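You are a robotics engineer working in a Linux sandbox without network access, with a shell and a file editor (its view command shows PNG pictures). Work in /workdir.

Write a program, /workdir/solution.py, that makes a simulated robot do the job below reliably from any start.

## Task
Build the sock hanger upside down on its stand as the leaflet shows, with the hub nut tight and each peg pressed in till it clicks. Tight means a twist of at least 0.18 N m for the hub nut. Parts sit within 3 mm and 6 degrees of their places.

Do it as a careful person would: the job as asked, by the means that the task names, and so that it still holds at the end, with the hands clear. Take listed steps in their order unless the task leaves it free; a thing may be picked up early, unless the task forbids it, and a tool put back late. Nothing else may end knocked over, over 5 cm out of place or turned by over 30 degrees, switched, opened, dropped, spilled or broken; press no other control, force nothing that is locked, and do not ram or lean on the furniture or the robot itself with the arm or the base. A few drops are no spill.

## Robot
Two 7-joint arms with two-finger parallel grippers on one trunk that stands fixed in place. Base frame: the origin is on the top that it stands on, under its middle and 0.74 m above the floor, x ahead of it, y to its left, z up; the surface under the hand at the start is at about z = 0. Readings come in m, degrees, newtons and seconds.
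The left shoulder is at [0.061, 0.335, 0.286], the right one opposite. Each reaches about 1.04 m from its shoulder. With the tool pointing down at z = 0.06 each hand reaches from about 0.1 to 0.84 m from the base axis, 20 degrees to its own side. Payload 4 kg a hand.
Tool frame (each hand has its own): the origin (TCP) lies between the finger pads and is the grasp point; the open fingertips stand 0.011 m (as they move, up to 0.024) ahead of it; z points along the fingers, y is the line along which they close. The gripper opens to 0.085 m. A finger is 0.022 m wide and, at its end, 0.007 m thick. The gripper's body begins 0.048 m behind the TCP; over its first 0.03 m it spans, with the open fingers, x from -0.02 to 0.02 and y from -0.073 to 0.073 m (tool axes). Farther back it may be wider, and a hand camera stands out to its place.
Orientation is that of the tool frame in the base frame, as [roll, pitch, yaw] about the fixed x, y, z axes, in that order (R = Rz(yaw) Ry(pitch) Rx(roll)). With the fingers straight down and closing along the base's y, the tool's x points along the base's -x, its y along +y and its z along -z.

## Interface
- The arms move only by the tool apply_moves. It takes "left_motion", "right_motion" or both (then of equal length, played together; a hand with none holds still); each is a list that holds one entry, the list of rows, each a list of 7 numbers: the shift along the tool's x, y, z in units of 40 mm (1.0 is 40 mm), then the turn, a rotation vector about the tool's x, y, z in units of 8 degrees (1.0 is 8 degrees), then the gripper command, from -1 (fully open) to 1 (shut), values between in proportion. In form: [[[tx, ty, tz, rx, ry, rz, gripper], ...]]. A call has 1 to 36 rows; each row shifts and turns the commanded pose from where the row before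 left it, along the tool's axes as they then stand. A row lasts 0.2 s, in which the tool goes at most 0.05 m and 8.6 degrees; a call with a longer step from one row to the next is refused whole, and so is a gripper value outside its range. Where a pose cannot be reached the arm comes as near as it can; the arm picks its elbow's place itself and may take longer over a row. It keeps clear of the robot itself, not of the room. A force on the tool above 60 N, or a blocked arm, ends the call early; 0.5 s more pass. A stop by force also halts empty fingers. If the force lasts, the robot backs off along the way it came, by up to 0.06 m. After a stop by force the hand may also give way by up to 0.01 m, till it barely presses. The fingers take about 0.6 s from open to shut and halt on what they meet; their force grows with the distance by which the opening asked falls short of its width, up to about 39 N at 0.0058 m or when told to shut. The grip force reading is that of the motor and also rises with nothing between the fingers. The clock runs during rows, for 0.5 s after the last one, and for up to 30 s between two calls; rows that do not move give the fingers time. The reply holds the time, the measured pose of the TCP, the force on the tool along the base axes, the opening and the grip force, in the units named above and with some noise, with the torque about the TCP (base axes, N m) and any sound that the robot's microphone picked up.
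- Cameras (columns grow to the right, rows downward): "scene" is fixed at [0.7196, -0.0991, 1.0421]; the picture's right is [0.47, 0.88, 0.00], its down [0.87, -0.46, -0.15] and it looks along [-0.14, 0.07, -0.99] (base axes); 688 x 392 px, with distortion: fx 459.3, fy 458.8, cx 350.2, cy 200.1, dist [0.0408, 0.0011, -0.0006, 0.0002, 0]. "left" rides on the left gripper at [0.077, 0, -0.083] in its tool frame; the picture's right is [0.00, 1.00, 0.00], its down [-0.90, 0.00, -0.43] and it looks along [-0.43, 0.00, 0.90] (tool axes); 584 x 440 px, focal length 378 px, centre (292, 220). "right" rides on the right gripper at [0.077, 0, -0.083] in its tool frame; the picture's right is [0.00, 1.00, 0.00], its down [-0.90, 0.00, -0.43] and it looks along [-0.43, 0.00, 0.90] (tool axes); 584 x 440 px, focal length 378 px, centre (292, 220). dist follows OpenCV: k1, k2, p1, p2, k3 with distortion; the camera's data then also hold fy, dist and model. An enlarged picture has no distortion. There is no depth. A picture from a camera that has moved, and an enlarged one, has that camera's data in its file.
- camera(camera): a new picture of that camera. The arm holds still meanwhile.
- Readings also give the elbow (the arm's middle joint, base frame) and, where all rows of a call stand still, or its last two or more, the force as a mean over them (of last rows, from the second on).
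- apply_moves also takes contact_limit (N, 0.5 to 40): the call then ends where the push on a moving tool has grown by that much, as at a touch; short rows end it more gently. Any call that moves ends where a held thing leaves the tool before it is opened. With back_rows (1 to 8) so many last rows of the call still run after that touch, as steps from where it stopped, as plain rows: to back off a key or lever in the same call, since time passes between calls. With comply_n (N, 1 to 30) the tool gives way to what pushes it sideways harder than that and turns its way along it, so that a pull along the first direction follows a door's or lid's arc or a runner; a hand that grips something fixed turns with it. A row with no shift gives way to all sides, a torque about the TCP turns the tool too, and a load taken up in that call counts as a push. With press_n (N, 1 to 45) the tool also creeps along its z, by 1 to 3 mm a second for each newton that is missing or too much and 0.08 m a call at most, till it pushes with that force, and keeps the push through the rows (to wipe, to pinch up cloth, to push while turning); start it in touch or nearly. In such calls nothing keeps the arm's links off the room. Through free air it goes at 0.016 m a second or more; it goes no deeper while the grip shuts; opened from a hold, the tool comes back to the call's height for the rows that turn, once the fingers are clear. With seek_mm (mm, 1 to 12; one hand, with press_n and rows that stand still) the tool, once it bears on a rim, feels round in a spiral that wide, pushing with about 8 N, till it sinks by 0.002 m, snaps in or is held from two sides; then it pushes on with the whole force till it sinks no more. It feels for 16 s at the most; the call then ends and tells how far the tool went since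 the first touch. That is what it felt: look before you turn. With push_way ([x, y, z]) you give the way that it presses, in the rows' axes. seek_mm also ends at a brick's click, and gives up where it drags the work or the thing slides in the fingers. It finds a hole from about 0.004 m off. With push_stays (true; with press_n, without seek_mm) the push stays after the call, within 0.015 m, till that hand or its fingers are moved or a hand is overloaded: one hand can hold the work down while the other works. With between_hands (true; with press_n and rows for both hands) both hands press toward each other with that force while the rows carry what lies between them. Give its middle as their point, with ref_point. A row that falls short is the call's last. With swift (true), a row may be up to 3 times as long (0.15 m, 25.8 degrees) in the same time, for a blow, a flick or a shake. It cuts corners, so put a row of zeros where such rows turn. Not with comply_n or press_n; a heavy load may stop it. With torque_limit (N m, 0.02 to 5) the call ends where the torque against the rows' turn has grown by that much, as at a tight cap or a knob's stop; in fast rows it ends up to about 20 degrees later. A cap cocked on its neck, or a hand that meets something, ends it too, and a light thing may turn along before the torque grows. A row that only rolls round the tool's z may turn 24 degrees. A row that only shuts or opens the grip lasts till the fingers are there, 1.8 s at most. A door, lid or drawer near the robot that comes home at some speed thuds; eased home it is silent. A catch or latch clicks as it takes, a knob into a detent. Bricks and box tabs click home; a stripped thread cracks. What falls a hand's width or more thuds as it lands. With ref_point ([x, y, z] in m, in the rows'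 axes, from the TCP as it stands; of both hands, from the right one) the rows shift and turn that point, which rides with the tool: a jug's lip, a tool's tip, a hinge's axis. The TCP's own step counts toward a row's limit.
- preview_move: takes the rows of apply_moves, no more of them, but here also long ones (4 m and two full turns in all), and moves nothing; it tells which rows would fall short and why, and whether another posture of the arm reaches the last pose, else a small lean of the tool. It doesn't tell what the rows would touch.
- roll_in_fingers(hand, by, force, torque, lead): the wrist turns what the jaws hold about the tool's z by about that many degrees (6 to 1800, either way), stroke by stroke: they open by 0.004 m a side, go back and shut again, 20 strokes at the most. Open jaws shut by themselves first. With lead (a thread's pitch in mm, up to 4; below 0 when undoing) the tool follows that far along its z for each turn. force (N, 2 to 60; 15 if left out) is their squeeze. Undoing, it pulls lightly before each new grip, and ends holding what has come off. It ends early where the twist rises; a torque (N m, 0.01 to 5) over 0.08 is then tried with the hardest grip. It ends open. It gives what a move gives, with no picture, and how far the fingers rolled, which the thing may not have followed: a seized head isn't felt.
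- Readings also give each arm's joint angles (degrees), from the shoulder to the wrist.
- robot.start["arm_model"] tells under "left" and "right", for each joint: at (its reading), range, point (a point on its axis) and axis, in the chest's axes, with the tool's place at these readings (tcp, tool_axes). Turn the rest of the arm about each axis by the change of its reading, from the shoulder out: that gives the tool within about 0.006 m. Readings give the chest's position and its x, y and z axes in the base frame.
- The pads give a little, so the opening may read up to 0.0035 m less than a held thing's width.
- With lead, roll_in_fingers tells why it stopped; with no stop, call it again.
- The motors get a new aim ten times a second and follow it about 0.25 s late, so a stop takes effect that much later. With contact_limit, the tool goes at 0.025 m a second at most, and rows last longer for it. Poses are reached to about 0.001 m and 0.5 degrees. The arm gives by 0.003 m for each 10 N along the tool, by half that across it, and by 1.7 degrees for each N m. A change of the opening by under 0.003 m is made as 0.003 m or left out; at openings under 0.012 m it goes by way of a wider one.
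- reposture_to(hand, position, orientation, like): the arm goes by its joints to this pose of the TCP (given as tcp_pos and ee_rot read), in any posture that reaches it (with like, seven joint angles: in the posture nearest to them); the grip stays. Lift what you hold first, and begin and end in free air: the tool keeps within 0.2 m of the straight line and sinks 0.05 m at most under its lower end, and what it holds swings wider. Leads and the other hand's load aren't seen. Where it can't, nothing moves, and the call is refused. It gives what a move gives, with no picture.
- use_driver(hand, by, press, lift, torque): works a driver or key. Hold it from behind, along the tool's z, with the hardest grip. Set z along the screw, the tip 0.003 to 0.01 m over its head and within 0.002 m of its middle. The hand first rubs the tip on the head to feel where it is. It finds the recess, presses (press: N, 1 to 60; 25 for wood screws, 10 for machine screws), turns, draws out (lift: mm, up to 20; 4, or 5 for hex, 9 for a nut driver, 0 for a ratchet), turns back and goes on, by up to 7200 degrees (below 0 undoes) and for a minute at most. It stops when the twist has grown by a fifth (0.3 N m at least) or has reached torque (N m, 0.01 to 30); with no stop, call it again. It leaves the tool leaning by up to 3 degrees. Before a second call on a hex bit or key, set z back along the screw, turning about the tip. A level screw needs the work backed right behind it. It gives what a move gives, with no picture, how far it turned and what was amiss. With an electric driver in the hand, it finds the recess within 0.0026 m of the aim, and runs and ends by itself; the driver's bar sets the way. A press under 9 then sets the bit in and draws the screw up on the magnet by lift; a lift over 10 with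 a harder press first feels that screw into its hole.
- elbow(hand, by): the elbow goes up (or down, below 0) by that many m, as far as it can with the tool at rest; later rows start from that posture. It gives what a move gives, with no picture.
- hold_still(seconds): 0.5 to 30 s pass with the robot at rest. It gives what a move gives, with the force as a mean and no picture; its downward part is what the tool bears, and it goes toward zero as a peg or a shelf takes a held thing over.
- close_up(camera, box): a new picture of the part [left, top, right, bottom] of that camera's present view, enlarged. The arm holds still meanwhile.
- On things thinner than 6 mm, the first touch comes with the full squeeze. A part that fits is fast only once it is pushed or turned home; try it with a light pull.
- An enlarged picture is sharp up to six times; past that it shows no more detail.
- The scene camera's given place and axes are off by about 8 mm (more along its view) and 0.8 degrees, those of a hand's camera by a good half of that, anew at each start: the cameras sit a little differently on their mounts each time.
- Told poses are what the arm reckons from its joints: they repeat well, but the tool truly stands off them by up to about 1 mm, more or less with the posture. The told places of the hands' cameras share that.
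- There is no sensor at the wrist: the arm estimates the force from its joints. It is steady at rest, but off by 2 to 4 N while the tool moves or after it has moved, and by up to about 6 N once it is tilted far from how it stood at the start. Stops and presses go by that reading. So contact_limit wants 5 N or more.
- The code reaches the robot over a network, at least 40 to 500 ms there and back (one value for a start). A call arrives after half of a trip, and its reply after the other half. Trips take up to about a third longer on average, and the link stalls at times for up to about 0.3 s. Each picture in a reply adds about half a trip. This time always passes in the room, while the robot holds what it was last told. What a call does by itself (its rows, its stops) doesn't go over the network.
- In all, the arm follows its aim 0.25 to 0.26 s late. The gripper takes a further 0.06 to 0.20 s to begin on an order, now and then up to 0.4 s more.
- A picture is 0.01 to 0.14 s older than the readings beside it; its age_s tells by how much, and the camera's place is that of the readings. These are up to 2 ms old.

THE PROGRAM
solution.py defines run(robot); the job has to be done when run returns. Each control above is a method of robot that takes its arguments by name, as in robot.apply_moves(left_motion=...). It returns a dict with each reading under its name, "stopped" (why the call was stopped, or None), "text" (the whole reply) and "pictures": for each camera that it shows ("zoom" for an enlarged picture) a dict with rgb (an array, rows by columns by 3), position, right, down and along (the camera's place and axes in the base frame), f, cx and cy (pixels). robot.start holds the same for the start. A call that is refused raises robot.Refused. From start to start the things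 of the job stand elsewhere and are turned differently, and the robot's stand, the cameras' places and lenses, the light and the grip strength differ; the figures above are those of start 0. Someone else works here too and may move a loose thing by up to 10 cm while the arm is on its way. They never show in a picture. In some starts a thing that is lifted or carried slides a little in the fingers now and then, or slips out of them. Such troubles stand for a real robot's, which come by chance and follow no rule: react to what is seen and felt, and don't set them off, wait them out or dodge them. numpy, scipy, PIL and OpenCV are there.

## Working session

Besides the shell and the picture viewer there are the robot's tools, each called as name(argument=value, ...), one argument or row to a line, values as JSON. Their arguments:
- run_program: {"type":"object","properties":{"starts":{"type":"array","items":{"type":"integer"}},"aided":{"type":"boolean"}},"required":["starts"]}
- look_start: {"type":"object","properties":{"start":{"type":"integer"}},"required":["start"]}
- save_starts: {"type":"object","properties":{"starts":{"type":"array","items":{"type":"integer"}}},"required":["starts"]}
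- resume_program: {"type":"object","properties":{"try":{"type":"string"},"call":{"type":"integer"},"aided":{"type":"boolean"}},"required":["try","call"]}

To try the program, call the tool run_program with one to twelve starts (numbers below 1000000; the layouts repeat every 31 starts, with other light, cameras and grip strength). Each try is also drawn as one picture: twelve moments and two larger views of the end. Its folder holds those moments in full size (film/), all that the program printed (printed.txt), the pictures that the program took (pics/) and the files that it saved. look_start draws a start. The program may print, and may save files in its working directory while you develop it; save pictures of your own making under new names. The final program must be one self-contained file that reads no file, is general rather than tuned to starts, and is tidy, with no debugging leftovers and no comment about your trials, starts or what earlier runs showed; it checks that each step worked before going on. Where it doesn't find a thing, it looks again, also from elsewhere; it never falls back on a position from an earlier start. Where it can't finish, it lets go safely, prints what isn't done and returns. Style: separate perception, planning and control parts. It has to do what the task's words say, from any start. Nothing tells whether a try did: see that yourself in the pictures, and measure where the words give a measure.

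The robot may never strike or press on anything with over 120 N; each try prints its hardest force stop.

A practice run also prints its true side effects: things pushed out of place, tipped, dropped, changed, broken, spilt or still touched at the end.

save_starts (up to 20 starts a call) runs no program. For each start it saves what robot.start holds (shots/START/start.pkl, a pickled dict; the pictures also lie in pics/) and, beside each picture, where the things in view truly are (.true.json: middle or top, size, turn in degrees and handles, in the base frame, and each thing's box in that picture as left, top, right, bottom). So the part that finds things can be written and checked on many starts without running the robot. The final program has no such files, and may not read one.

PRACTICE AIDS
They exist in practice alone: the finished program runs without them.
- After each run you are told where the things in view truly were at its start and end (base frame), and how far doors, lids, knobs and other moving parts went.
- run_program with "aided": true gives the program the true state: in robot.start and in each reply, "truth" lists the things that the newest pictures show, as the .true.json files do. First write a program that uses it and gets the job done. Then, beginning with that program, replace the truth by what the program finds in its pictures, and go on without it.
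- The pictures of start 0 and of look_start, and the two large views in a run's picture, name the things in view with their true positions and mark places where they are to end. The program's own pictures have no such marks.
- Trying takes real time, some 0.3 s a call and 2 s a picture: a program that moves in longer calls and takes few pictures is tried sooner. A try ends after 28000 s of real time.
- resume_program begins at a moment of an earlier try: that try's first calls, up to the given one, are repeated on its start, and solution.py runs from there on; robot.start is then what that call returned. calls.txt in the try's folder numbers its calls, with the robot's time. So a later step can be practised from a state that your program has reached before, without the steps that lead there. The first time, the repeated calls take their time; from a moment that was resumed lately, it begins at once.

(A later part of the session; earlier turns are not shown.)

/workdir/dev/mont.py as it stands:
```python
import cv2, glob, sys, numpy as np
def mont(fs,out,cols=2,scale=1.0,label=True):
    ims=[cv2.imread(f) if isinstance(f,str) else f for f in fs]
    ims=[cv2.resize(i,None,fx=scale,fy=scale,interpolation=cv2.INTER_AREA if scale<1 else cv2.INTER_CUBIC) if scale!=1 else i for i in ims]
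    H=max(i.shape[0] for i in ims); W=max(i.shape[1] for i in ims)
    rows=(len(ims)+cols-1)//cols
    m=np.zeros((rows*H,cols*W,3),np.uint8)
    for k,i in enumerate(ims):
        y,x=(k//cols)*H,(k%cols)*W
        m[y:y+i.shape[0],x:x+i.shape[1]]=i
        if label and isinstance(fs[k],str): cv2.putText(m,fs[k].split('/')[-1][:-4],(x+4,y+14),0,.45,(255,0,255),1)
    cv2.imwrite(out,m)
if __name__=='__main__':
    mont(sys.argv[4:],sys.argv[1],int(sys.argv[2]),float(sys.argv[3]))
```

```bash
cd /workdir && cat src/f_job.py
```

```text
# =============================================================================
# The job
# =============================================================================

PARKING = (0.38, 0.40, 0.33)
UNSEEN = Solid([box(-2000, 2000, -2000, 2000, -50, 275)])
HUB_PLAY = 5.0
NUT_TORQUE, THREAD_PITCH_MM = 0.4, 1.25
PEG_FORCES = (34, 38, 42)
HOVER = {ARM: 30 * MM, NUT: 85 * MM, YELLOW_PEG: 32 * MM, RED_PEG: 32 * MM}
SURE = 0.5
"""The least share of its edges that a part must show to count as found."""


class Job:
    def __init__(self, robot):
        self.link = Link(robot)
        self.hands = [Hand(self.link, side) for side in ("left", "right")]
        self.bench, self.boards = None, {}
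        self.failed_grasps, self.setbacks = [], []
        self.next_hands = self.hands
        self.nut_tight = False

    def build(self):
        self.persist(self.find_the_bench)
        for hand in self.hands:
            self.persist(self.calibrate, hand)
        self.persist(self.clear_the_stand, attempts=14)
        self.persist(self.turn_hub_to_its_stop)
        self.fit_all(ARM, recheck=True)
        self.fit_all(NUT)
        self.persist(self.tighten_nut)
        for kind in PEG_HOLES:
            self.fit_all(kind)
        self.persist(self.check_the_hanger)

    def persist(self, step, *arguments, attempts=8):
        """Runs a step, and after a mishap runs it again with empty hands."""
        for _ in range(attempts):
            try:
                self.empty_hands()
                return step(*arguments)
            except Mishap as mishap:
                last = mishap
                print(f"Trying again: {mishap}.")
        raise Unfinished(str(last))

    def left_to_do(self):
        fitted = self.bench.fitted if self.bench else {}
        counts = {kind: kind.count - sum(key[0] is kind for key in fitted) for kind in KINDS}
        return ([f"fit {count} x {kind.name}" for kind, count in counts.items() if count]
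                + ["tighten the hub nut"] * (not self.nut_tight))

    # ----- The two hands -----

    def partner(self, hand):
        return self.hands[hand is self.hands[0]]

    def obstacles(self):
        return self.bench.obstacles() if self.bench else UNSEEN

    def parking_pose(self, hand):
        place = np.multiply(PARKING, (1, np.sign(hand.reach.shoulder[1]), 1))
        return min((tool_down(place, yaw) for yaw in range(0, 360, 10)), key=lambda tool: hand.reach.effort(tool, hand.roll))

    def park(self, hand):
        goal = self.parking_pose(hand)
        if distance(hand.aim, goal) > 0.01:
            other = self.partner(hand)
            hand.travel(goal, Solid.union([self.obstacles(), other.body().at(other.tool)]))
        if hand.reading("joint angles")[1] < -10:
            hand.change_posture(at_height(goal, HIGH), self.obstacles())

    def hand_for(self, spot):
        """The hand that works most easily over a spot, with the other one out of its way."""
        hand = min(self.hands, key=lambda hand: np.linalg.norm(hand.reach.shoulder - spot) + 0.3 * np.linalg.norm(hand.aim[:3, 3] - spot))
        self.park(self.partner(hand))
        return hand

    def empty_hands(self):
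        for hand in self.hands:
            if hand.load and hand.gap < 3 * MM:
                below = flat_pose([*hand.held().pose[:2, 3], 19 * MM], 0)
                self.bench.loose.append(Part(hand.load.kind, below @ hand.load.kind.lies[0], 0.6))
                hand.release()
        for hand in self.hands:
            if hand.load:
                self.park(self.partner(hand))
                self.put_aside(hand)

    def let_go(self):
        """Lays down whatever is held and takes both hands away."""
        self.next_hands = self.hands
        for step in [self.empty_hands] * 2 + [lambda hand=hand: self.park(hand) for hand in self.hands]:
            try:
                step()
            except Mishap as mishap:
                print(f"While letting go: {mishap}.")

    # ----- Finding things -----

    def scene_view(self):
        for hand in self.hands:
            self.park(hand)
        return View(self.link.call("camera", camera="scene")["pictures"]["scene"])

    def find_the_bench(self):
        view = self.scene_view()
        board, score = find_board(view)
        for hand in self.hands:
            if score < SURE:
                hand.travel(tool_down((0.5, 0.4 * hand.reach.shoulder[1], 0.45), 180), UNSEEN)
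                view = hand.view()
                board, score = find_board(view)
        if score < SURE:
            raise Mishap("the work board was not found")
        leaflet, _ = find_leaflet(view, board)
        level = flat_pose([*board[:2, 3], 0], yaw_of(board[:3, 0]))
        self.bench = Bench(level, level @ inverse(board) @ leaflet, level @ HUB_ON_BOARD)
        self.note_scene(view, board)

    def note_scene(self, view, board_as_seen):
        view.pose = self.bench.board @ inverse(board_as_seen) @ view.pose
        self.note(view)

    def note(self, view):
        bench = self.bench
        bench.note(view, find_parts(view, bench.board, [EASEL.at(bench.leaflet)], bench.fitted.values()))

    def calibrate(self, hand):
        """Looks at the stand from four sides, to learn where it is and how the hand's camera sits."""
        bench = self.bench
        self.park(self.partner(hand))
        over = bench.hub[:3, 3] + 0.125 * UP
        middle = min(range(0, 360, 10), key=lambda yaw: abs(hand.reach.roll(tool_down(over, yaw))))
        tools = sorted((tool_down(over, middle + side) for side in (-90, 0, 90)),
                       key=lambda tool: abs(hand.reach.roll(tool) - 90 * np.sign(hand.roll)))
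        way = unit(-UP + 0.5 * unit((over - hand.reach.shoulder) * [1, 1, 0]))
        views = []
        for tool in tools + [frame(bench.hub[:3, 3] - 0.135 * way, way, tools[-1][:3, 0])]:
            hand.travel(tool, bench.obstacles(), FULL_OPENING)
            views.append(hand.view())
        correction, board, hub, score = calibrate(views, bench.board)
        if score < SURE:
            raise Mishap(f"the {hand.side} camera did not find the stand")
        change = board @ inverse(bench.board)
        for part in bench.loose:
            part.pose = change @ part.pose
        bench.board, bench.leaflet, bench.hub = board, change @ bench.leaflet, hub
        hand.correction, self.boards[hand] = correction, board

    def look_at(self, hand, spot, yaws=range(0, 360, 45), rise=0.12):
        bench = self.bench
        tool = plan_look(spot, yaws, hand.reach, hand.roll, bench, rise)
        if tool is None:
            raise Mishap(f"the {hand.side} hand finds no place to look from")
        hand.travel(tool, bench.obstacles(), FULL_OPENING)
        view = hand.view()
        board, score = fit_pose([view], BOARD, self.boards[hand], (1, 1, 0.5, 0, 0, 0.2), FINE,
                                [part.solid() for part in bench.fitted.values()])
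        bench.board = board if score > SURE else self.boards[hand]
        self.note(view)
        return view

    def search(self, kind):
        """Looks for a missing part with the scene camera, then close by with the hands' cameras."""
        bench = self.bench
        view = self.scene_view()
        self.note_scene(view, fit_pose([view], BOARD, bench.board, (15, 15, 12, 0.7, 0.7, 1), (20, 14, 10, 7, 5, 4, 3))[0])
        for x, y in [(0, 0), (0, -0.1), (0.1, 0), (0, 0.1), (-0.1, 0)] + list(itertools.product((-0.4, -0.24, 0.24, 0.4), (-0.1, 0.12))):
            if self.candidates(kind):
                return
            spot = apply(bench.board, (x, y, BOARD_TOP))
            hand = self.hand_for(spot)
            if plan_look(spot, range(0, 360, 45), hand.reach, hand.roll, bench, 0.2) is not None:
                self.look_at(hand, spot, rise=0.2)
        if not self.candidates(kind):
            raise Mishap(f"no loose {kind.name} was found")

    def setbacks_at(self, part, hand=None):
        return sum(kind is part.kind and spacing_on_plan(place, part.pose) < 25 * MM and hand in (None, who)
                   for kind, place, who in self.setbacks)

    def candidates(self, kind):
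        return [part for part in self.bench.loose if part.kind is kind and self.setbacks_at(part) < 2 + 4 * (part.score > 0.7)]

    def choose(self, parts, wanted_hands):
        """The easiest of the parts to go for, and the hand to do it."""
        def cost(hand, part):
            spot = part.pose[:3, 3]
            way = unit(-UP + 0.4 * unit((spot - hand.reach.shoulder) * [1, 1, 0]))
            upright, leaning = (hand.reach.strain(frame(spot, z, (1, 0, 0))) for z in (-UP, way))
            return (3 * upright + 30 * (min(upright, leaning) > 0.95) + 4 * (hand not in wanted_hands) - 5 * part.score
                    + 2 * self.setbacks_at(part, hand) + 2 * np.linalg.norm(hand.reach.shoulder - spot))

        hand, part = min(itertools.product(self.hands, parts), key=lambda pair: cost(*pair))
        self.park(self.partner(hand))
        return hand, part

    def inspect(self, hand, part):
        """Finds a part again from close by, and with it what lies round it."""
        bench, kind = self.bench, part.kind
        self.setbacks.append((kind, part.pose, hand))
        for _ in range(3):
            level = part.level_frame()
            yaws = range(0, 360, 45) if kind is NUT else [yaw_of(level[:3, 0]) + by for by in (0, 180, 90, 270, 45, 225, 135, 315)]
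            view = self.look_at(hand, level[:3, 3], yaws)
            near = sorted((other for other in bench.loose if other.kind is kind and other is not part),
                          key=lambda other: spacing_on_plan(other.pose, level))
            if not near or not 45 * MM < spacing_on_plan(near[0].pose, level) < 0.14 or part in bench.loose:
                break
            part = near[0]
        close = [other for other in bench.loose if spacing_on_plan(other.pose, level) < (other.kind.footprint[0] + kind.footprint[0]) / 2 + 20 * MM]
        views = [view, hand.zoom(apply(level, box(-50, 50, -50, 50, 0, 0)), kind.footprint[0] / 5)]
        bench.loose = [other for other in bench.loose if other not in close]
        found = self.settle(views, close)
        if not any(other.kind is kind for other in found) and spacing_on_plan(level, bench.hub) < 0.18:
            found = self.settle(views, [other for other in find_parts(view, bench.board, [], bench.fitted.values(), 0.092)
                                        if other.kind is kind and spacing_on_plan(other.pose, bench.hub) < 0.14])
        found = [other for other in found if other.kind is kind]
        if not found:
            raise Mishap(f"the {kind.name} is not where it was seen")
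        return min(found, key=lambda other: spacing_on_plan(other.pose, level))

    def settle(self, views, rough_parts):
        """Locates rough parts exactly and enters those that prove real. Returns them."""
        bench, found = self.bench, []
        screens = [STAND.at(bench.board)] + [part.solid() for part in bench.fitted.values()]
        for part in sorted((locate(views, rough, bench.fixed(), screens) for rough in rough_parts), key=lambda part: -part.score):
            if part.score > SURE and all(other.solid().gap(part.solid()) > -5 * MM for other in found + list(bench.fitted.values())):
                found.append(part)
        bench.loose += found
        return found

    # ----- Handling -----

    def pick(self, hand, part, judge=detour_cost):
        """Grasps a located part and lifts it. One that is hemmed in is drawn clear instead."""
        bench = self.bench
        obstacles = bench.obstacles(but=part)
        grasp = plan_grasp(part, obstacles, hand.reach, hand.roll, self.failed_grasps, judge, most_cost=19)
        if grasp is None or grasp.cost - judge(grasp.load) > 10:
            drag = plan_drag(part, bench, hand.reach, hand.roll)
            if drag:
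                self.drag(hand, part, *drag)
                raise Mishap(f"the {part.kind.name} had to be drawn clear first")
        if grasp is None:
            raise Mishap(f"the {hand.side} hand finds no grasp on the {part.kind.name}")
        tool = self.approach(hand, part, grasp.tool, grasp.opening)
        self.failed_grasps.append(tool)
        short = hand.feel(tool)
        if short > 3.5 * MM or not hand.shut_on(grasp.load.width):
            hand.set_opening(grasp.opening)
            hand.slide(tool @ shift(z=-STANDOFF))
            raise Mishap(f"the fingers missed the {part.kind.name}")
        self.failed_grasps.pop()
        bench.loose.remove(part)
        hand.load = Load(part.kind, shift(z=short) @ grasp.load.in_hand, grasp.load.width)
        hand.slide(hand.aim @ shift(z=-STANDOFF))

    def approach(self, hand, part, tool, opening):
        """Stops short of a tool pose on a part and looks once more. Returns that pose, corrected."""
        hand.travel(tool @ shift(z=-STANDOFF), self.obstacles(), opening)
        view = hand.zoom(part.solid().corners)
        seen, score = fit_pose([view], part.kind.shape, part.pose, (2, 2, 0.3, 0, 0, 2 * (part.kind is not NUT)), FINE,
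                               [STAND.at(self.bench.board)] + [other.solid() for other in self.bench.fitted.values()], SAME)
        if score < 0.42 or distance(seen, part.pose) > 4 * MM:
            raise Mishap(f"the {part.kind.name} has moved")
        tool, part.pose = seen @ inverse(part.pose) @ tool, seen
        hand.slide(tool @ shift(z=-0.6 * STANDOFF), exact=True)
        return tool

    def drag(self, hand, part, tool, pull):
        hand.travel(tool @ shift(z=-STANDOFF), self.obstacles(), 0.0)
        if hand.feel(tool @ shift(z=5 * MM), 9 * MM) < 12 * MM:
            down = shift(z=-4 * hand.GIVE) @ hand.aim
            hand.play([down] + glide(down, pose(pull) @ down, step=6 * MM), contact_limit=20)
            part.pose = pose(pull) @ part.pose
        hand.slide(hand.aim @ shift(z=-STANDOFF))

    def put_aside(self, hand):
        """Lays the load on a free spot, from where it can be grasped anew."""
        bench = self.bench
        tool = plan_put_aside(hand.load, bench, hand.reach, hand.roll, [other.reach for other in self.next_hands])
        if tool is None:
            raise Mishap(f"there is no room to lay down the {hand.load.kind.name}")
        hand.travel(shift(z=STANDOFF) @ tool, bench.obstacles())
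        hand.feel(shift(z=-12 * MM) @ tool, 16 * MM)
        bench.loose.append(hand.held())
        hand.release()
        hand.slide(hand.aim @ shift(z=-STANDOFF))

    def check_load(self, hand, view):
        load, score = fit_load(view, hand.tool, hand.load)
        if score < 0.45:
            raise Mishap(f"the {load.kind.name} does not sit in the {hand.side} hand as it should")
        hand.load = load

    def hand_over(self, giver, taker):
        bench = self.bench
        plan = plan_handover(giver.load, giver.reach, taker.reach, giver.roll, taker.roll, giver.aim, bench)
        if plan is None:
            raise Mishap(f"the {giver.load.kind.name} needs another grip")
< truncated lines 306-327 >
...f.hands if strains[hand] <= max(0.8, min(strains.values()))]
        self.next_hands = [self.partner(hand) for hand in fitters] if kind in PEG_HOLES else fitters
        if not self.candidates(kind):
            self.search(kind)
        hand, part = self.choose(self.candidates(kind), self.next_hands)
        self.pick(hand, self.inspect(hand, part), detour_cost if hand in self.next_hands else lambda load: 0.0)
        if is_ready(hand.load) and hand in fitters:
            return hand
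        if self.partner(hand) not in fitters:
            raise Mishap(f"the {kind.name} needs another grip")
        self.hand_over(hand, self.partner(hand))
        return self.partner(hand)

    def clear_the_stand(self):
        """Moves aside the pegs and the nut if the finished arms would hem them in."""
        bench, passed = self.bench, []
        self.next_hands = self.hands

        def hemmed_in(part, most_cost):
            obstacles = Solid.union([bench.fixed(), HANGER.at(bench.board @ HUB_ON_BOARD)])
            return not any(plan_grasp(part, obstacles, hand.reach, 0.0, most_cost=most_cost) for hand in self.hands)

        while True:
            doubtful = [part for kind in (NUT, *PEG_HOLES) for part in self.candidates(kind)
                        if spacing_on_plan(part.pose, bench.hub) < 0.19
                        and all(spacing_on_plan(part.pose, place) > 12 * MM for place in passed)
                        and any(hemmed_in(Part(kind, part.level_frame() @ turn("z", end) @ kind.lies[0]), 3.5) for end in (0, 180))]
            if not doubtful:
                return
            hand, part = self.choose(doubtful, self.hands)
            part = self.inspect(hand, part)
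            if hemmed_in(part, 5.0):
                self.pick(hand, part, lambda load: 0.0)
                self.put_aside(hand)
                part = bench.loose[-1]
            passed.append(part.pose)

    # ----- Fitting -----

    def hanger_yaw(self):
        """How far the hub is turned from its stand, counterclockwise."""
        return wrap(yaw_of(self.bench.hub[:3, 0]) - yaw_of((self.bench.board @ HUB_ON_BOARD)[:3, 0]), 90)

    def refit_hub(self, view, hidden_by=()):
        bench = self.bench
        screens = [part.solid() for part in bench.fitted.values()] + list(hidden_by)
        hub, score = max((fit_pose([view], HUB, bench.hub @ turn("z", by), (2, 2, 0.3, 0, 0, 2), NEAR, screens)
                          for by in (0, -4, 4)), key=lambda fit: fit[1])
        if score < 0.35:
            raise Mishap("the hub was not made out")
        bench.hub = hub

    def over_hub(self, hand, height):
        """The easiest upright tool pose on the hub's axis, with the jaws between the arms."""
        tools = [self.bench.hub @ tool_down((0, 0, height), yaw) for yaw in range(45, 360, 90)]
        return min(tools, key=lambda tool: hand.reach.effort(tool, 0.5 * hand.roll))

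    def turn_hub_to_its_stop(self):
        """Takes up the hub's play in its stand, so that tightening the nut will not twist it under the arms."""
        bench = self.bench
        hand = self.hand_for(bench.hub[:3, 3])
        tool = self.over_hub(hand, 12 * MM + fingertip(8 * MM))
        hand.travel(shift(z=STANDOFF) @ tool, bench.obstacles(), 30 * MM)
        self.refit_hub(hand.zoom(HUB.solid.at(bench.hub).corners))
        tool = self.over_hub(hand, 12 * MM + fingertip(8 * MM))
        hand.slide(shift(z=12 * MM) @ tool, exact=True)
        if hand.feel(tool) < 3 * MM and hand.shut_on(8 * MM):
            hand.turn_against(self.hanger_yaw() + HUB_PLAY + 2, 0.25)
        hand.set_opening(30 * MM)
        hand.slide(shift(z=STANDOFF) @ hand.aim)
        self.refit_hub(hand.zoom(HUB.solid.at(bench.hub).corners))

    def fit_all(self, kind, recheck=False):
        for _ in range(3):
            for index in range(kind.count):
                if (kind, index) not in self.bench.fitted:
                    self.persist(self.fit, kind, index, attempts=12)
                    print(f"Fitted {kind.name} {index + 1} of {kind.count}.")
            if not recheck or self.persist(self.check_the_arms):
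                return
        raise Unfinished("the arms do not stay on their pins")

    def fit(self, kind, index):
        if kind in PEG_HOLES and abs(self.hanger_yaw()) > 1.5:
            self.straighten()
        hand = self.fetch(kind, index)
        seat_it = {ARM: self.lay_arm, NUT: self.start_nut}.get(kind, self.press_peg)
        for attempt in range(3):
            if seat_it(hand, index, self.line_up(hand, index), attempt):
                self.setbacks = []
                return
        raise Mishap(f"the {kind.name} does not go onto its seat")

    def seat_for(self, hand, index):
        """The seat of the held part; of a round part's seats, the one easiest for the arm."""
        kind = hand.load.kind
        turns = {ARM: [0], NUT: range(0, 360, 15)}.get(kind, (0, 180))
        seat, roll = self.bench.seat(kind, index), 0.0 if kind is NUT else hand.roll
        return min((seat @ turn("z", by) for by in turns),
                   key=lambda place: min(hand.reach.effort(place @ inverse(hand.load.in_hand), roll), 9) + angle(place, hand.held().pose) / 900)

    def line_up(self, hand, index):
        """Hovers over the seat and sees it and the held part in one picture. Returns the tool pose that seats it."""
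        bench, kind = self.bench, hand.load.kind
        seat = self.seat_for(hand, index)
        on_seat = inverse(bench.seat(kind, index)) @ seat
        hand.travel(shift(z=HOVER[kind]) @ seat @ inverse(hand.load.in_hand), bench.obstacles())
        if kind in PEG_HOLES:
            below = apply(seat, box(-35, 35, -35, 35, 30, 30))
        else:
            below = HUB.solid.at(bench.hub).corners.reshape(-1, 3)
        view = hand.zoom(np.vstack([below, hand.held().solid().corners.reshape(-1, 3)]), 5 * MM)
        self.check_load(hand, view)
        if not is_ready(hand.load):
            raise Mishap(f"the {kind.name} has slid in the fingers")
        if kind in PEG_HOLES:
            self.refit_arm(view, index, [hand.held().solid()])
        else:
            self.refit_hub(view, [hand.held().solid()])
        return bench.seat(kind, index) @ on_seat @ inverse(hand.load.in_hand)

    def refit_arm(self, view, index, hidden_by=()):
        """Follows a fastened arm, and with it the whole hanger."""
        bench = self.bench
        arm = bench.fitted[ARM, index]
        screens = [part.solid() for part in bench.fitted.values() if part.kind is not ARM] + list(hidden_by)
        for by in (0, -2.5, 2.5, -5, 5):
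            guess = bench.hub @ turn("z", by) @ inverse(bench.hub) @ arm.pose
            seen, score = fit_pose([view], ARM.shape, guess, (2, 2, 0.2, 0, 0, 1), NEAR[1:], screens)
            if score > 0.55:
                bench.move_hanger(seen @ inverse(arm.pose))
                return
        raise Mishap("the arm was not made out")

    def sighting(self, view, kind, seat, spread, but=None):
        """A part as it is seen near its seat."""
        screens = [part.solid() for part in self.bench.fitted.values() if part is not but]
        return Part(kind, *fit_pose([view], kind.shape, seat, spread, NEAR[1:], screens))

    def arm_on_pin(self, view, index):
        """Enters the arm at that pin as fitted if it lies true, else as loose. Returns whether it is fitted."""
        bench = self.bench
        bench.fitted.pop((ARM, index), None)
        seat = bench.seat(ARM, index)
        arm = self.sighting(view, ARM, seat, (2, 2, 2, 1, 2, 2))
        if arm.score > SURE and distance(arm.pose, seat) < 2.5 * MM and angle(arm.pose, seat) < 3:
            bench.fitted[ARM, index] = Part(ARM, flat_pose([*arm.pose[:2, 3], seat[2, 3]], yaw_of(arm.pose[:3, 0])))
        else:
            bench.loose.append(arm)
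        return (ARM, index) in bench.fitted

    def lay_arm(self, hand, index, tool, attempt):
        bench = self.bench
        hand.slide(shift(z=15 * MM) @ tool, exact=True)
        if hand.feel(shift(z=-2 * MM) @ tool, 4 * MM) > 5.5 * MM:
            hand.slide(shift(z=HOVER[ARM]) @ tool)
            return False
        hand.release()
        hand.slide(shift(z=45 * MM) @ tool)
        view = hand.zoom(np.vstack([apply(bench.seat(ARM, index), ARM_BODY), apply(bench.hub, box(-36, 36, -36, 36, 0, 0))]), 5 * MM)
        if not self.arm_on_pin(view, index):
            raise Mishap("the arm does not lie true on its pin")
        return True

    def view_of_hanger(self):
        hand = self.hand_for(self.bench.hub[:3, 3])
        hand.travel(self.over_hub(hand, 0.15), self.bench.obstacles(), FULL_OPENING)
        return hand.view()

    def check_the_arms(self):
        view = self.view_of_hanger()
        self.refit_hub(view)
        return all([self.arm_on_pin(view, index) for index in range(ARM.count)])

    def start_nut(self, hand, index, tool, attempt):
        """Sets the nut on the stud and gives it its first turns."""
        tool = NUT_ON_STUD @ inverse(NUT_ON_HUB) @ tool
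        hand.slide(shift(z=8 * MM) @ tool, exact=True)
        hand.feel(shift(z=-4 * MM) @ tool, 6 * MM)
        hand.load = None
        self.screw(hand)
        nut = self.nut_on_stud(hand)
        if nut is None:
            raise Mishap("the nut did not take the thread")
        self.bench.fitted[NUT, index] = nut
        return True

    def screw(self, hand):
        """Turns the nut by up to two turns. Returns whether it came tight."""
        reply = self.link.call("roll_in_fingers", hand=hand.side, by=720, torque=NUT_TORQUE, lead=THREAD_PITCH_MM)
        hand.aim, hand.opening = hand.tool, hand.gap
        return "twist" in (reply["stopped"] or "")

    def nut_on_stud(self, hand):
        """Lifts the open fingers and looks. Returns the nut if it sits square on the stud."""
        bench = self.bench
        hand.set_opening(NUT.width + 2 * RELEASE)
        hand.slide(shift(z=30 * MM) @ hand.aim)
        bench.fitted.pop((NUT, 0), None)
        seat = bench.hub @ NUT_ON_HUB @ shift(z=3 * MM)
        nut = self.sighting(hand.zoom(NUT.solid.at(seat).corners), NUT, seat, (1.5, 1.5, 4, 2, 2, 0))
        if nut.score > SURE and spacing_on_plan(nut.pose, seat) < 3 * MM and angle_between(nut.pose[:3, 2], UP) < 4:
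            bench.fitted[NUT, 0] = nut
            return nut
        bench.loose.append(Part(NUT, nut.pose, 0.8))
        return None

    def straddle_nut(self, hand):
        nut = self.bench.fitted[NUT, 0].pose
        tool = pose(nut[:3, 3] + NUT.grips[0][:3, 3], self.over_hub(hand, 0.04)[:3, :3])
        hand.travel(shift(z=STANDOFF) @ tool, self.bench.obstacles(), NUT.width + RELEASE)
        hand.slide(shift(z=18 * MM) @ tool, exact=True)
        if hand.feel(tool) > 4 * MM:
            hand.slide(shift(z=STANDOFF) @ tool)
            raise Mishap("the fingers missed the nut")

    def tighten_nut(self):
        bench = self.bench
        for _ in range(6):
            if (NUT, 0) not in bench.fitted:
                self.fit(NUT, 0)
            hand = self.hand_for(bench.hub[:3, 3])
            self.straddle_nut(hand)
            tight = self.screw(hand) and hand.shut_on(NUT.width) and hand.turn_against(25, NUT_TORQUE)
            nut = self.nut_on_stud(hand)
            if tight and nut and nut.pose[2, 3] - bench.seat(NUT, 0)[2, 3] < 3 * MM:
                self.nut_tight = True
                print("The hub nut is tight.")
                return self.straighten()
        raise Mishap("the nut does not come tight")

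    def straighten(self):
        """Turns the fastened hanger by its nut until the arms lie along the stand."""
        bench = self.bench
        hand = self.hand_for(bench.hub[:3, 3])
        for _ in range(4):
            hand.travel(self.over_hub(hand, 0.11), bench.obstacles(), 60 * MM)
            view = hand.view()
            screens = [part.solid() for part in bench.fitted.values() if part.kind is not ARM]
            hub, score = max((fit_pose([view], CROSS, bench.hub @ turn("z", by), (1, 1, 0.3, 0, 0, 2), NEAR, screens)
                              for by in (0, -3, 3)), key=lambda fit: fit[1])
            if score < SURE:
                raise Mishap("the arms were not made out")
            bench.move_hanger(hub @ inverse(bench.hub))
            if abs(self.hanger_yaw()) < 0.8:
                return
            self.straddle_nut(hand)
            if hand.shut_on(NUT.width):
                by = self.hanger_yaw()
                hand.turn_against(by, 0.15)
                bench.move_hanger(bench.hub @ turn("z", -by) @ inverse(bench.hub))
            hand.release()
            hand.slide(shift(z=STANDOFF) @ hand.aim)

    def peg_height(self, view, kind, index, seat):
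        """How far a peg stands above its seat; None if none is seen there."""
        peg = max((self.sighting(view, kind, shift(z=rise * MM) @ seat, (0.4, 0.4, 3, 1, 1, 6), self.bench.fitted.get((kind, index)))
                   for rise in (0, 5, 9)), key=lambda peg: peg.score)
        return peg.pose[2, 3] - seat[2, 3] if peg.score > 0.4 else None

    def press_peg(self, hand, index, tool, attempt):
        bench, kind = self.bench, hand.load.kind
        seat = tool @ hand.load.in_hand
        around = np.vstack([kind.solid.at(seat).corners.reshape(-1, 3), apply(seat, box(-30, 30, -30, 30, 30, 30))])
        hand.slide(shift(z=PEG_STEM + 5 * MM) @ tool, exact=True)
        hand.feel(tool, PEG_STEM + 2 * MM)
        if not hand.press(PEG_FORCES[attempt], -UP, seek_mm=4):
            height = self.peg_height(hand.zoom(around), kind, index, seat)
            if height is None or height > 2 * MM:
                hand.slide(shift(z=HOVER[kind]) @ tool)
                return False
            hand.press(PEG_FORCES[-1], -UP)
        hand.release()
        hand.slide(shift(z=40 * MM) @ tool)
        view = hand.zoom(around)
        on_arm = inverse(bench.fitted[ARM, index].pose) @ seat
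        self.refit_arm(view, index, [kind.solid.at(seat)])
        seat = bench.fitted[ARM, index].pose @ on_arm
        height = self.peg_height(view, kind, index, seat)
        if height is None or height > 3 * MM:
            bench.loose.append(Part(kind, seat, 0.6))
            raise Mishap(f"the {kind.name} is not in its hole")
        bench.fitted[kind, index] = Part(kind, seat)
        return True

    def check_the_hanger(self):
        self.straighten()
        view = self.view_of_hanger()
        for (kind, index), part in list(self.bench.fitted.items()):
            if self.sighting(view, kind, part.pose, (1.5, 1.5, 1.5, 1, 1, 3), part).score < 0.3:
                print(f"The {kind.name} {index + 1} could not be confirmed in the last picture.")


def run(robot):
    job = Job(robot)
    try:
        job.build()
        print("The sock hanger is built.")
    except Unfinished as reason:
        print(f"Stopped because {reason}. Not done: {', '.join(job.left_to_do()) or 'the last check'}.")
    job.let_go()
```

```bash
cd /workdir && sed -n 298,332p src/f_job.py; cat dev/core.py dev/truthparts.py dev/t14.py dev/mk.sh; ls runs runs/009*; cat runs/009*/calls.txt | head -20
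```

```text
            raise Mishap(f"the {load.kind.name} does not sit in the {hand.side} hand as it should")
        hand.load = load

    def hand_over(self, giver, taker):
        bench = self.bench
        plan = plan_handover(giver.load, giver.reach, taker.reach, giver.roll, taker.roll, giver.aim, bench)
        if plan is None:
            raise Mishap(f"the {giver.load.kind.name} needs another grip")
        tool, planned = plan
        giver.travel(tool, bench.obstacles())
        self.check_load(giver, giver.zoom(giver.held().solid().corners))
        kind, options = giver.load.kind, taking_poses(giver.load)
        if not options or angle(min(options, key=lambda option: angle(option, planned)), planned) > 35:
            raise Mishap(f"the {kind.name} has slid too far to be passed over")
        grip = giver.tool @ min(options, key=lambda option: angle(option, planned))
        taker.travel(grip @ shift(z=-40 * MM), Solid.union([bench.obstacles(), giver.body().at(giver.tool)]), kind.width + RECEIVE)
        if taker.feel(grip) > 4 * MM or not taker.shut_on(kind.width):
            taker.set_opening(kind.width + RECEIVE)
            taker.slide(grip @ shift(z=-60 * MM))
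            raise Mishap(f"the {taker.side} hand missed the {kind.name}")
        taker.load = Load(kind, inverse(taker.tool) @ giver.held().pose, kind.width)
        giver.release()
        giver.slide(giver.aim @ shift(z=-60 * MM))
        self.park(giver)

    def fetch(self, kind, index):
        """Returns a hand that holds a part of that kind, ready for its seat."""
        seat = self.bench.seat(kind, index)
        strains = {hand: hand.reach.strain(shift(z=HOVER[kind]) @ seat @ kind.grips[0]) for hand in self.hands}
        fitters = [hand for hand in self.hands if strains[hand] <= max(0.8, min(strains.values()))]
        self.next_hands = [self.partner(hand) for hand in fitters] if kind in PEG_HOLES else fitters
        if not self.candidates(kind):
            self.search(kind)
        hand, part = self.choose(self.candidates(kind), self.next_hands)
        self.pick(hand, self.inspect(hand, part), detour_cost if hand in self.next_hands else lambda load: 0.0)
import os; os.environ.setdefault('OMP_NUM_THREADS','1')
import glob, json, pickle, sys, time
for _f in sorted(glob.glob('/workdir/src/*.py')):
    exec(compile(open(_f).read(),_f,'exec'))
sys.path.insert(0,'/workdir/dev')
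from mont import mont
np.set_printoptions(precision=3,suppress=True,linewidth=200)
def load(d): return pickle.load(open('/workdir/runs/'+d+'/log.pkl','rb'))
def shot(i): return pickle.load(open('/workdir/shots/%d/start.pkl'%i,'rb'))
def truth(i): return json.load(open('/workdir/shots/%d/pics/000_scene.true.json'%i))['things']
def true_board(T):
    t=[t for t in T if 'board' in t['name']][0]; return flat_pose(t['centre'][:2]+[0],t['yaw'])
def true_leaflet(T):
    t=[t for t in T if 'leaflet' in t['name']][0]; return flat_pose(t['centre'][:2]+[0],t['yaw'])@shift(y=-.0965)
def img(v): return np.clip(v.tones[:,:,::-1],0,255).astype(np.uint8).copy()
def draw(v,shape,W,im=None,col=(0,255,0),hidden_by=()):
    im=img(v) if im is None else im
    for u in Sight(v,shape,hidden_by).lay_out(inverse(v.pose)@W).round().astype(int): im[u[1],u[0]]=col
    return im
def draw_solid(v,solid,im,col=(255,0,255)):
    for c in v.project(solid.corners): cv2.polylines(im,[cv2.convexHull(np.clip(c,-1e4,1e4).astype(np.int32))],True,col,1)
    return im
COL={ARM:(255,255,0),NUT:(255,255,255),YELLOW_PEG:(0,255,255),RED_PEG:(0,0,255)}
def draw_parts(v,parts,im):
    for p in parts:
        l,w=p.kind.footprint
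        u=v.project(apply(p.pose,[(l/2,w/2,0),(-l/2,w/2,0),(-l/2,-w/2,0),(l/2,-w/2,0)])).round().astype(np.int32)
        cv2.polylines(im,[u],True,COL[p.kind],1); cv2.putText(im,'%d'%(p.score*100),tuple(map(int,u[0])),0,.4,(0,255,0),1)
    return im
def tool_of(r,n): return pose(r[n+'_tcp_pos'],Rotation.from_euler('xyz',r[n+'_ee_rot'],degrees=True).as_matrix())
def true_parts(i):
    """parts with poses from the truth; tilted ones are fitted by eye from yaw and tilt"""
    T=truth(i); B=true_board(T); out=[]; n=0
    for t in T:
        nm=t['name'].split()[-1]; c=np.array(t['centre'])
        if nm=='arm': out.append(Part(ARM,flat_pose(c,t['yaw'])))
        elif nm=='nut':
            y=apply(inverse(B),c)[1]
            out.append(Part(NUT,pose(c,B[:3,:3])@turn('x',-np.sign(y)*t['tilt'])@shift(z=-.0105)))
        elif nm=='peg':
            k=YELLOW_PEG if n%2==0 else RED_PEG; n+=1
            if t['tilt']==93: P=flat_pose(c,t['yaw']+180)@turn('y',87)
            else:
                y=apply(inverse(B),c)[1]; tl=t['tilt']
                P=pose(c,B[:3,:3])@turn('z',(0 if abs(tl-90)<8 else -90*np.sign(y)*(1 if tl<90 else -1)))@turn('y',tl)
            G=GROUND.at(B).gap(k.solid.at(P)); 
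            out.append(Part(k,shift(z=-G if abs(G)<.004 else 0)@P))
    return B,true_leaflet(T),out
from core import *
exec(open('truthparts.py').read())
for i in range(12):
    st=shot(i); R={s:Reach(st,s) for s in('left','right')}
    B,Lf,parts=true_parts(i); b=Bench(B,Lf,B@HUB_ON_BOARD,parts)
    pred=[(round(R[s].roll(tool_of(st,s))),st[s+'_joint angles'][6]) for s in R]
    out=[]; t0=time.process_time()
    for p in parts:
        res=[]
        for extra in ([],[HANGER.at(b.hub)]):
            ob=Solid.union([b.obstacles(p)]+extra)
            gs=[(plan_grasp(p,ob,R[s],0),s) for s in R if R[s].strain(tool_down(p.pose[:3,3]+[0,0,.02],0))<1]
            gs=[g for g in gs if g[0]]
            res.append(min(gs,key=lambda g:g[0].cost) if gs else None)
            if p.kind is ARM: break
        if any(r is None or r[0].cost>3 for r in res):
            out.append('%s%s '%(p.kind.name[0],(apply(inverse(B),p.pose[:3,3])[:2]*1000).round().astype(int))+' / '.join('NONE' if r is None else '%.1f w%d o%d t%d d%d'%(r[0].cost,r[0].load.width*1000,r[0].opening*1000,angle_between(r[0].tool[:3,2],-UP),detour_cost(r[0].load)) for r in res))
    print(i,pred,'%.1fs'%(time.process_time()-t0)); print('    '+'\n    '.join(out))
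mk () 
{ 
    ( cat src/a_geometry.py;
    tail -n +3 dev/fitcore.py;
    sed 's/^def frame(/def frame3(/; s/frame(\[0,0,-1\]/frame3([0,0,-1]/; s/^def unit(/def unit3(/' dev/lib0.py;
    cat dev/exp_common.py;
    cat ) > solution.py
}
runs:
002_start1
003_start1
004_start0
005_start3
006_start0
006_start4
006_start8
007_start3
008_start3
009_start3

runs/009_start3:
calls.txt
film
film.png
log.pkl
pics
printed.txt
solution.py
1 2.5 s apply_moves
2 6.9 s apply_moves
3 10.4 s apply_moves
4 13.4 s apply_moves
5 16.5 s apply_moves
6 17.7 s apply_moves
7 19.0 s apply_moves
8 20.2 s apply_moves
9 21.8 s apply_moves
10 25.1 s apply_moves
11 25.4 s close_up
12 27.0 s apply_moves
13 28.4 s apply_moves
14 30.0 s apply_moves
15 30.3 s close_up
16 34.5 s apply_moves
17 34.9 s close_up
18 36.3 s apply_moves
19 37.9 s apply_moves
20 38.3 s camera
```

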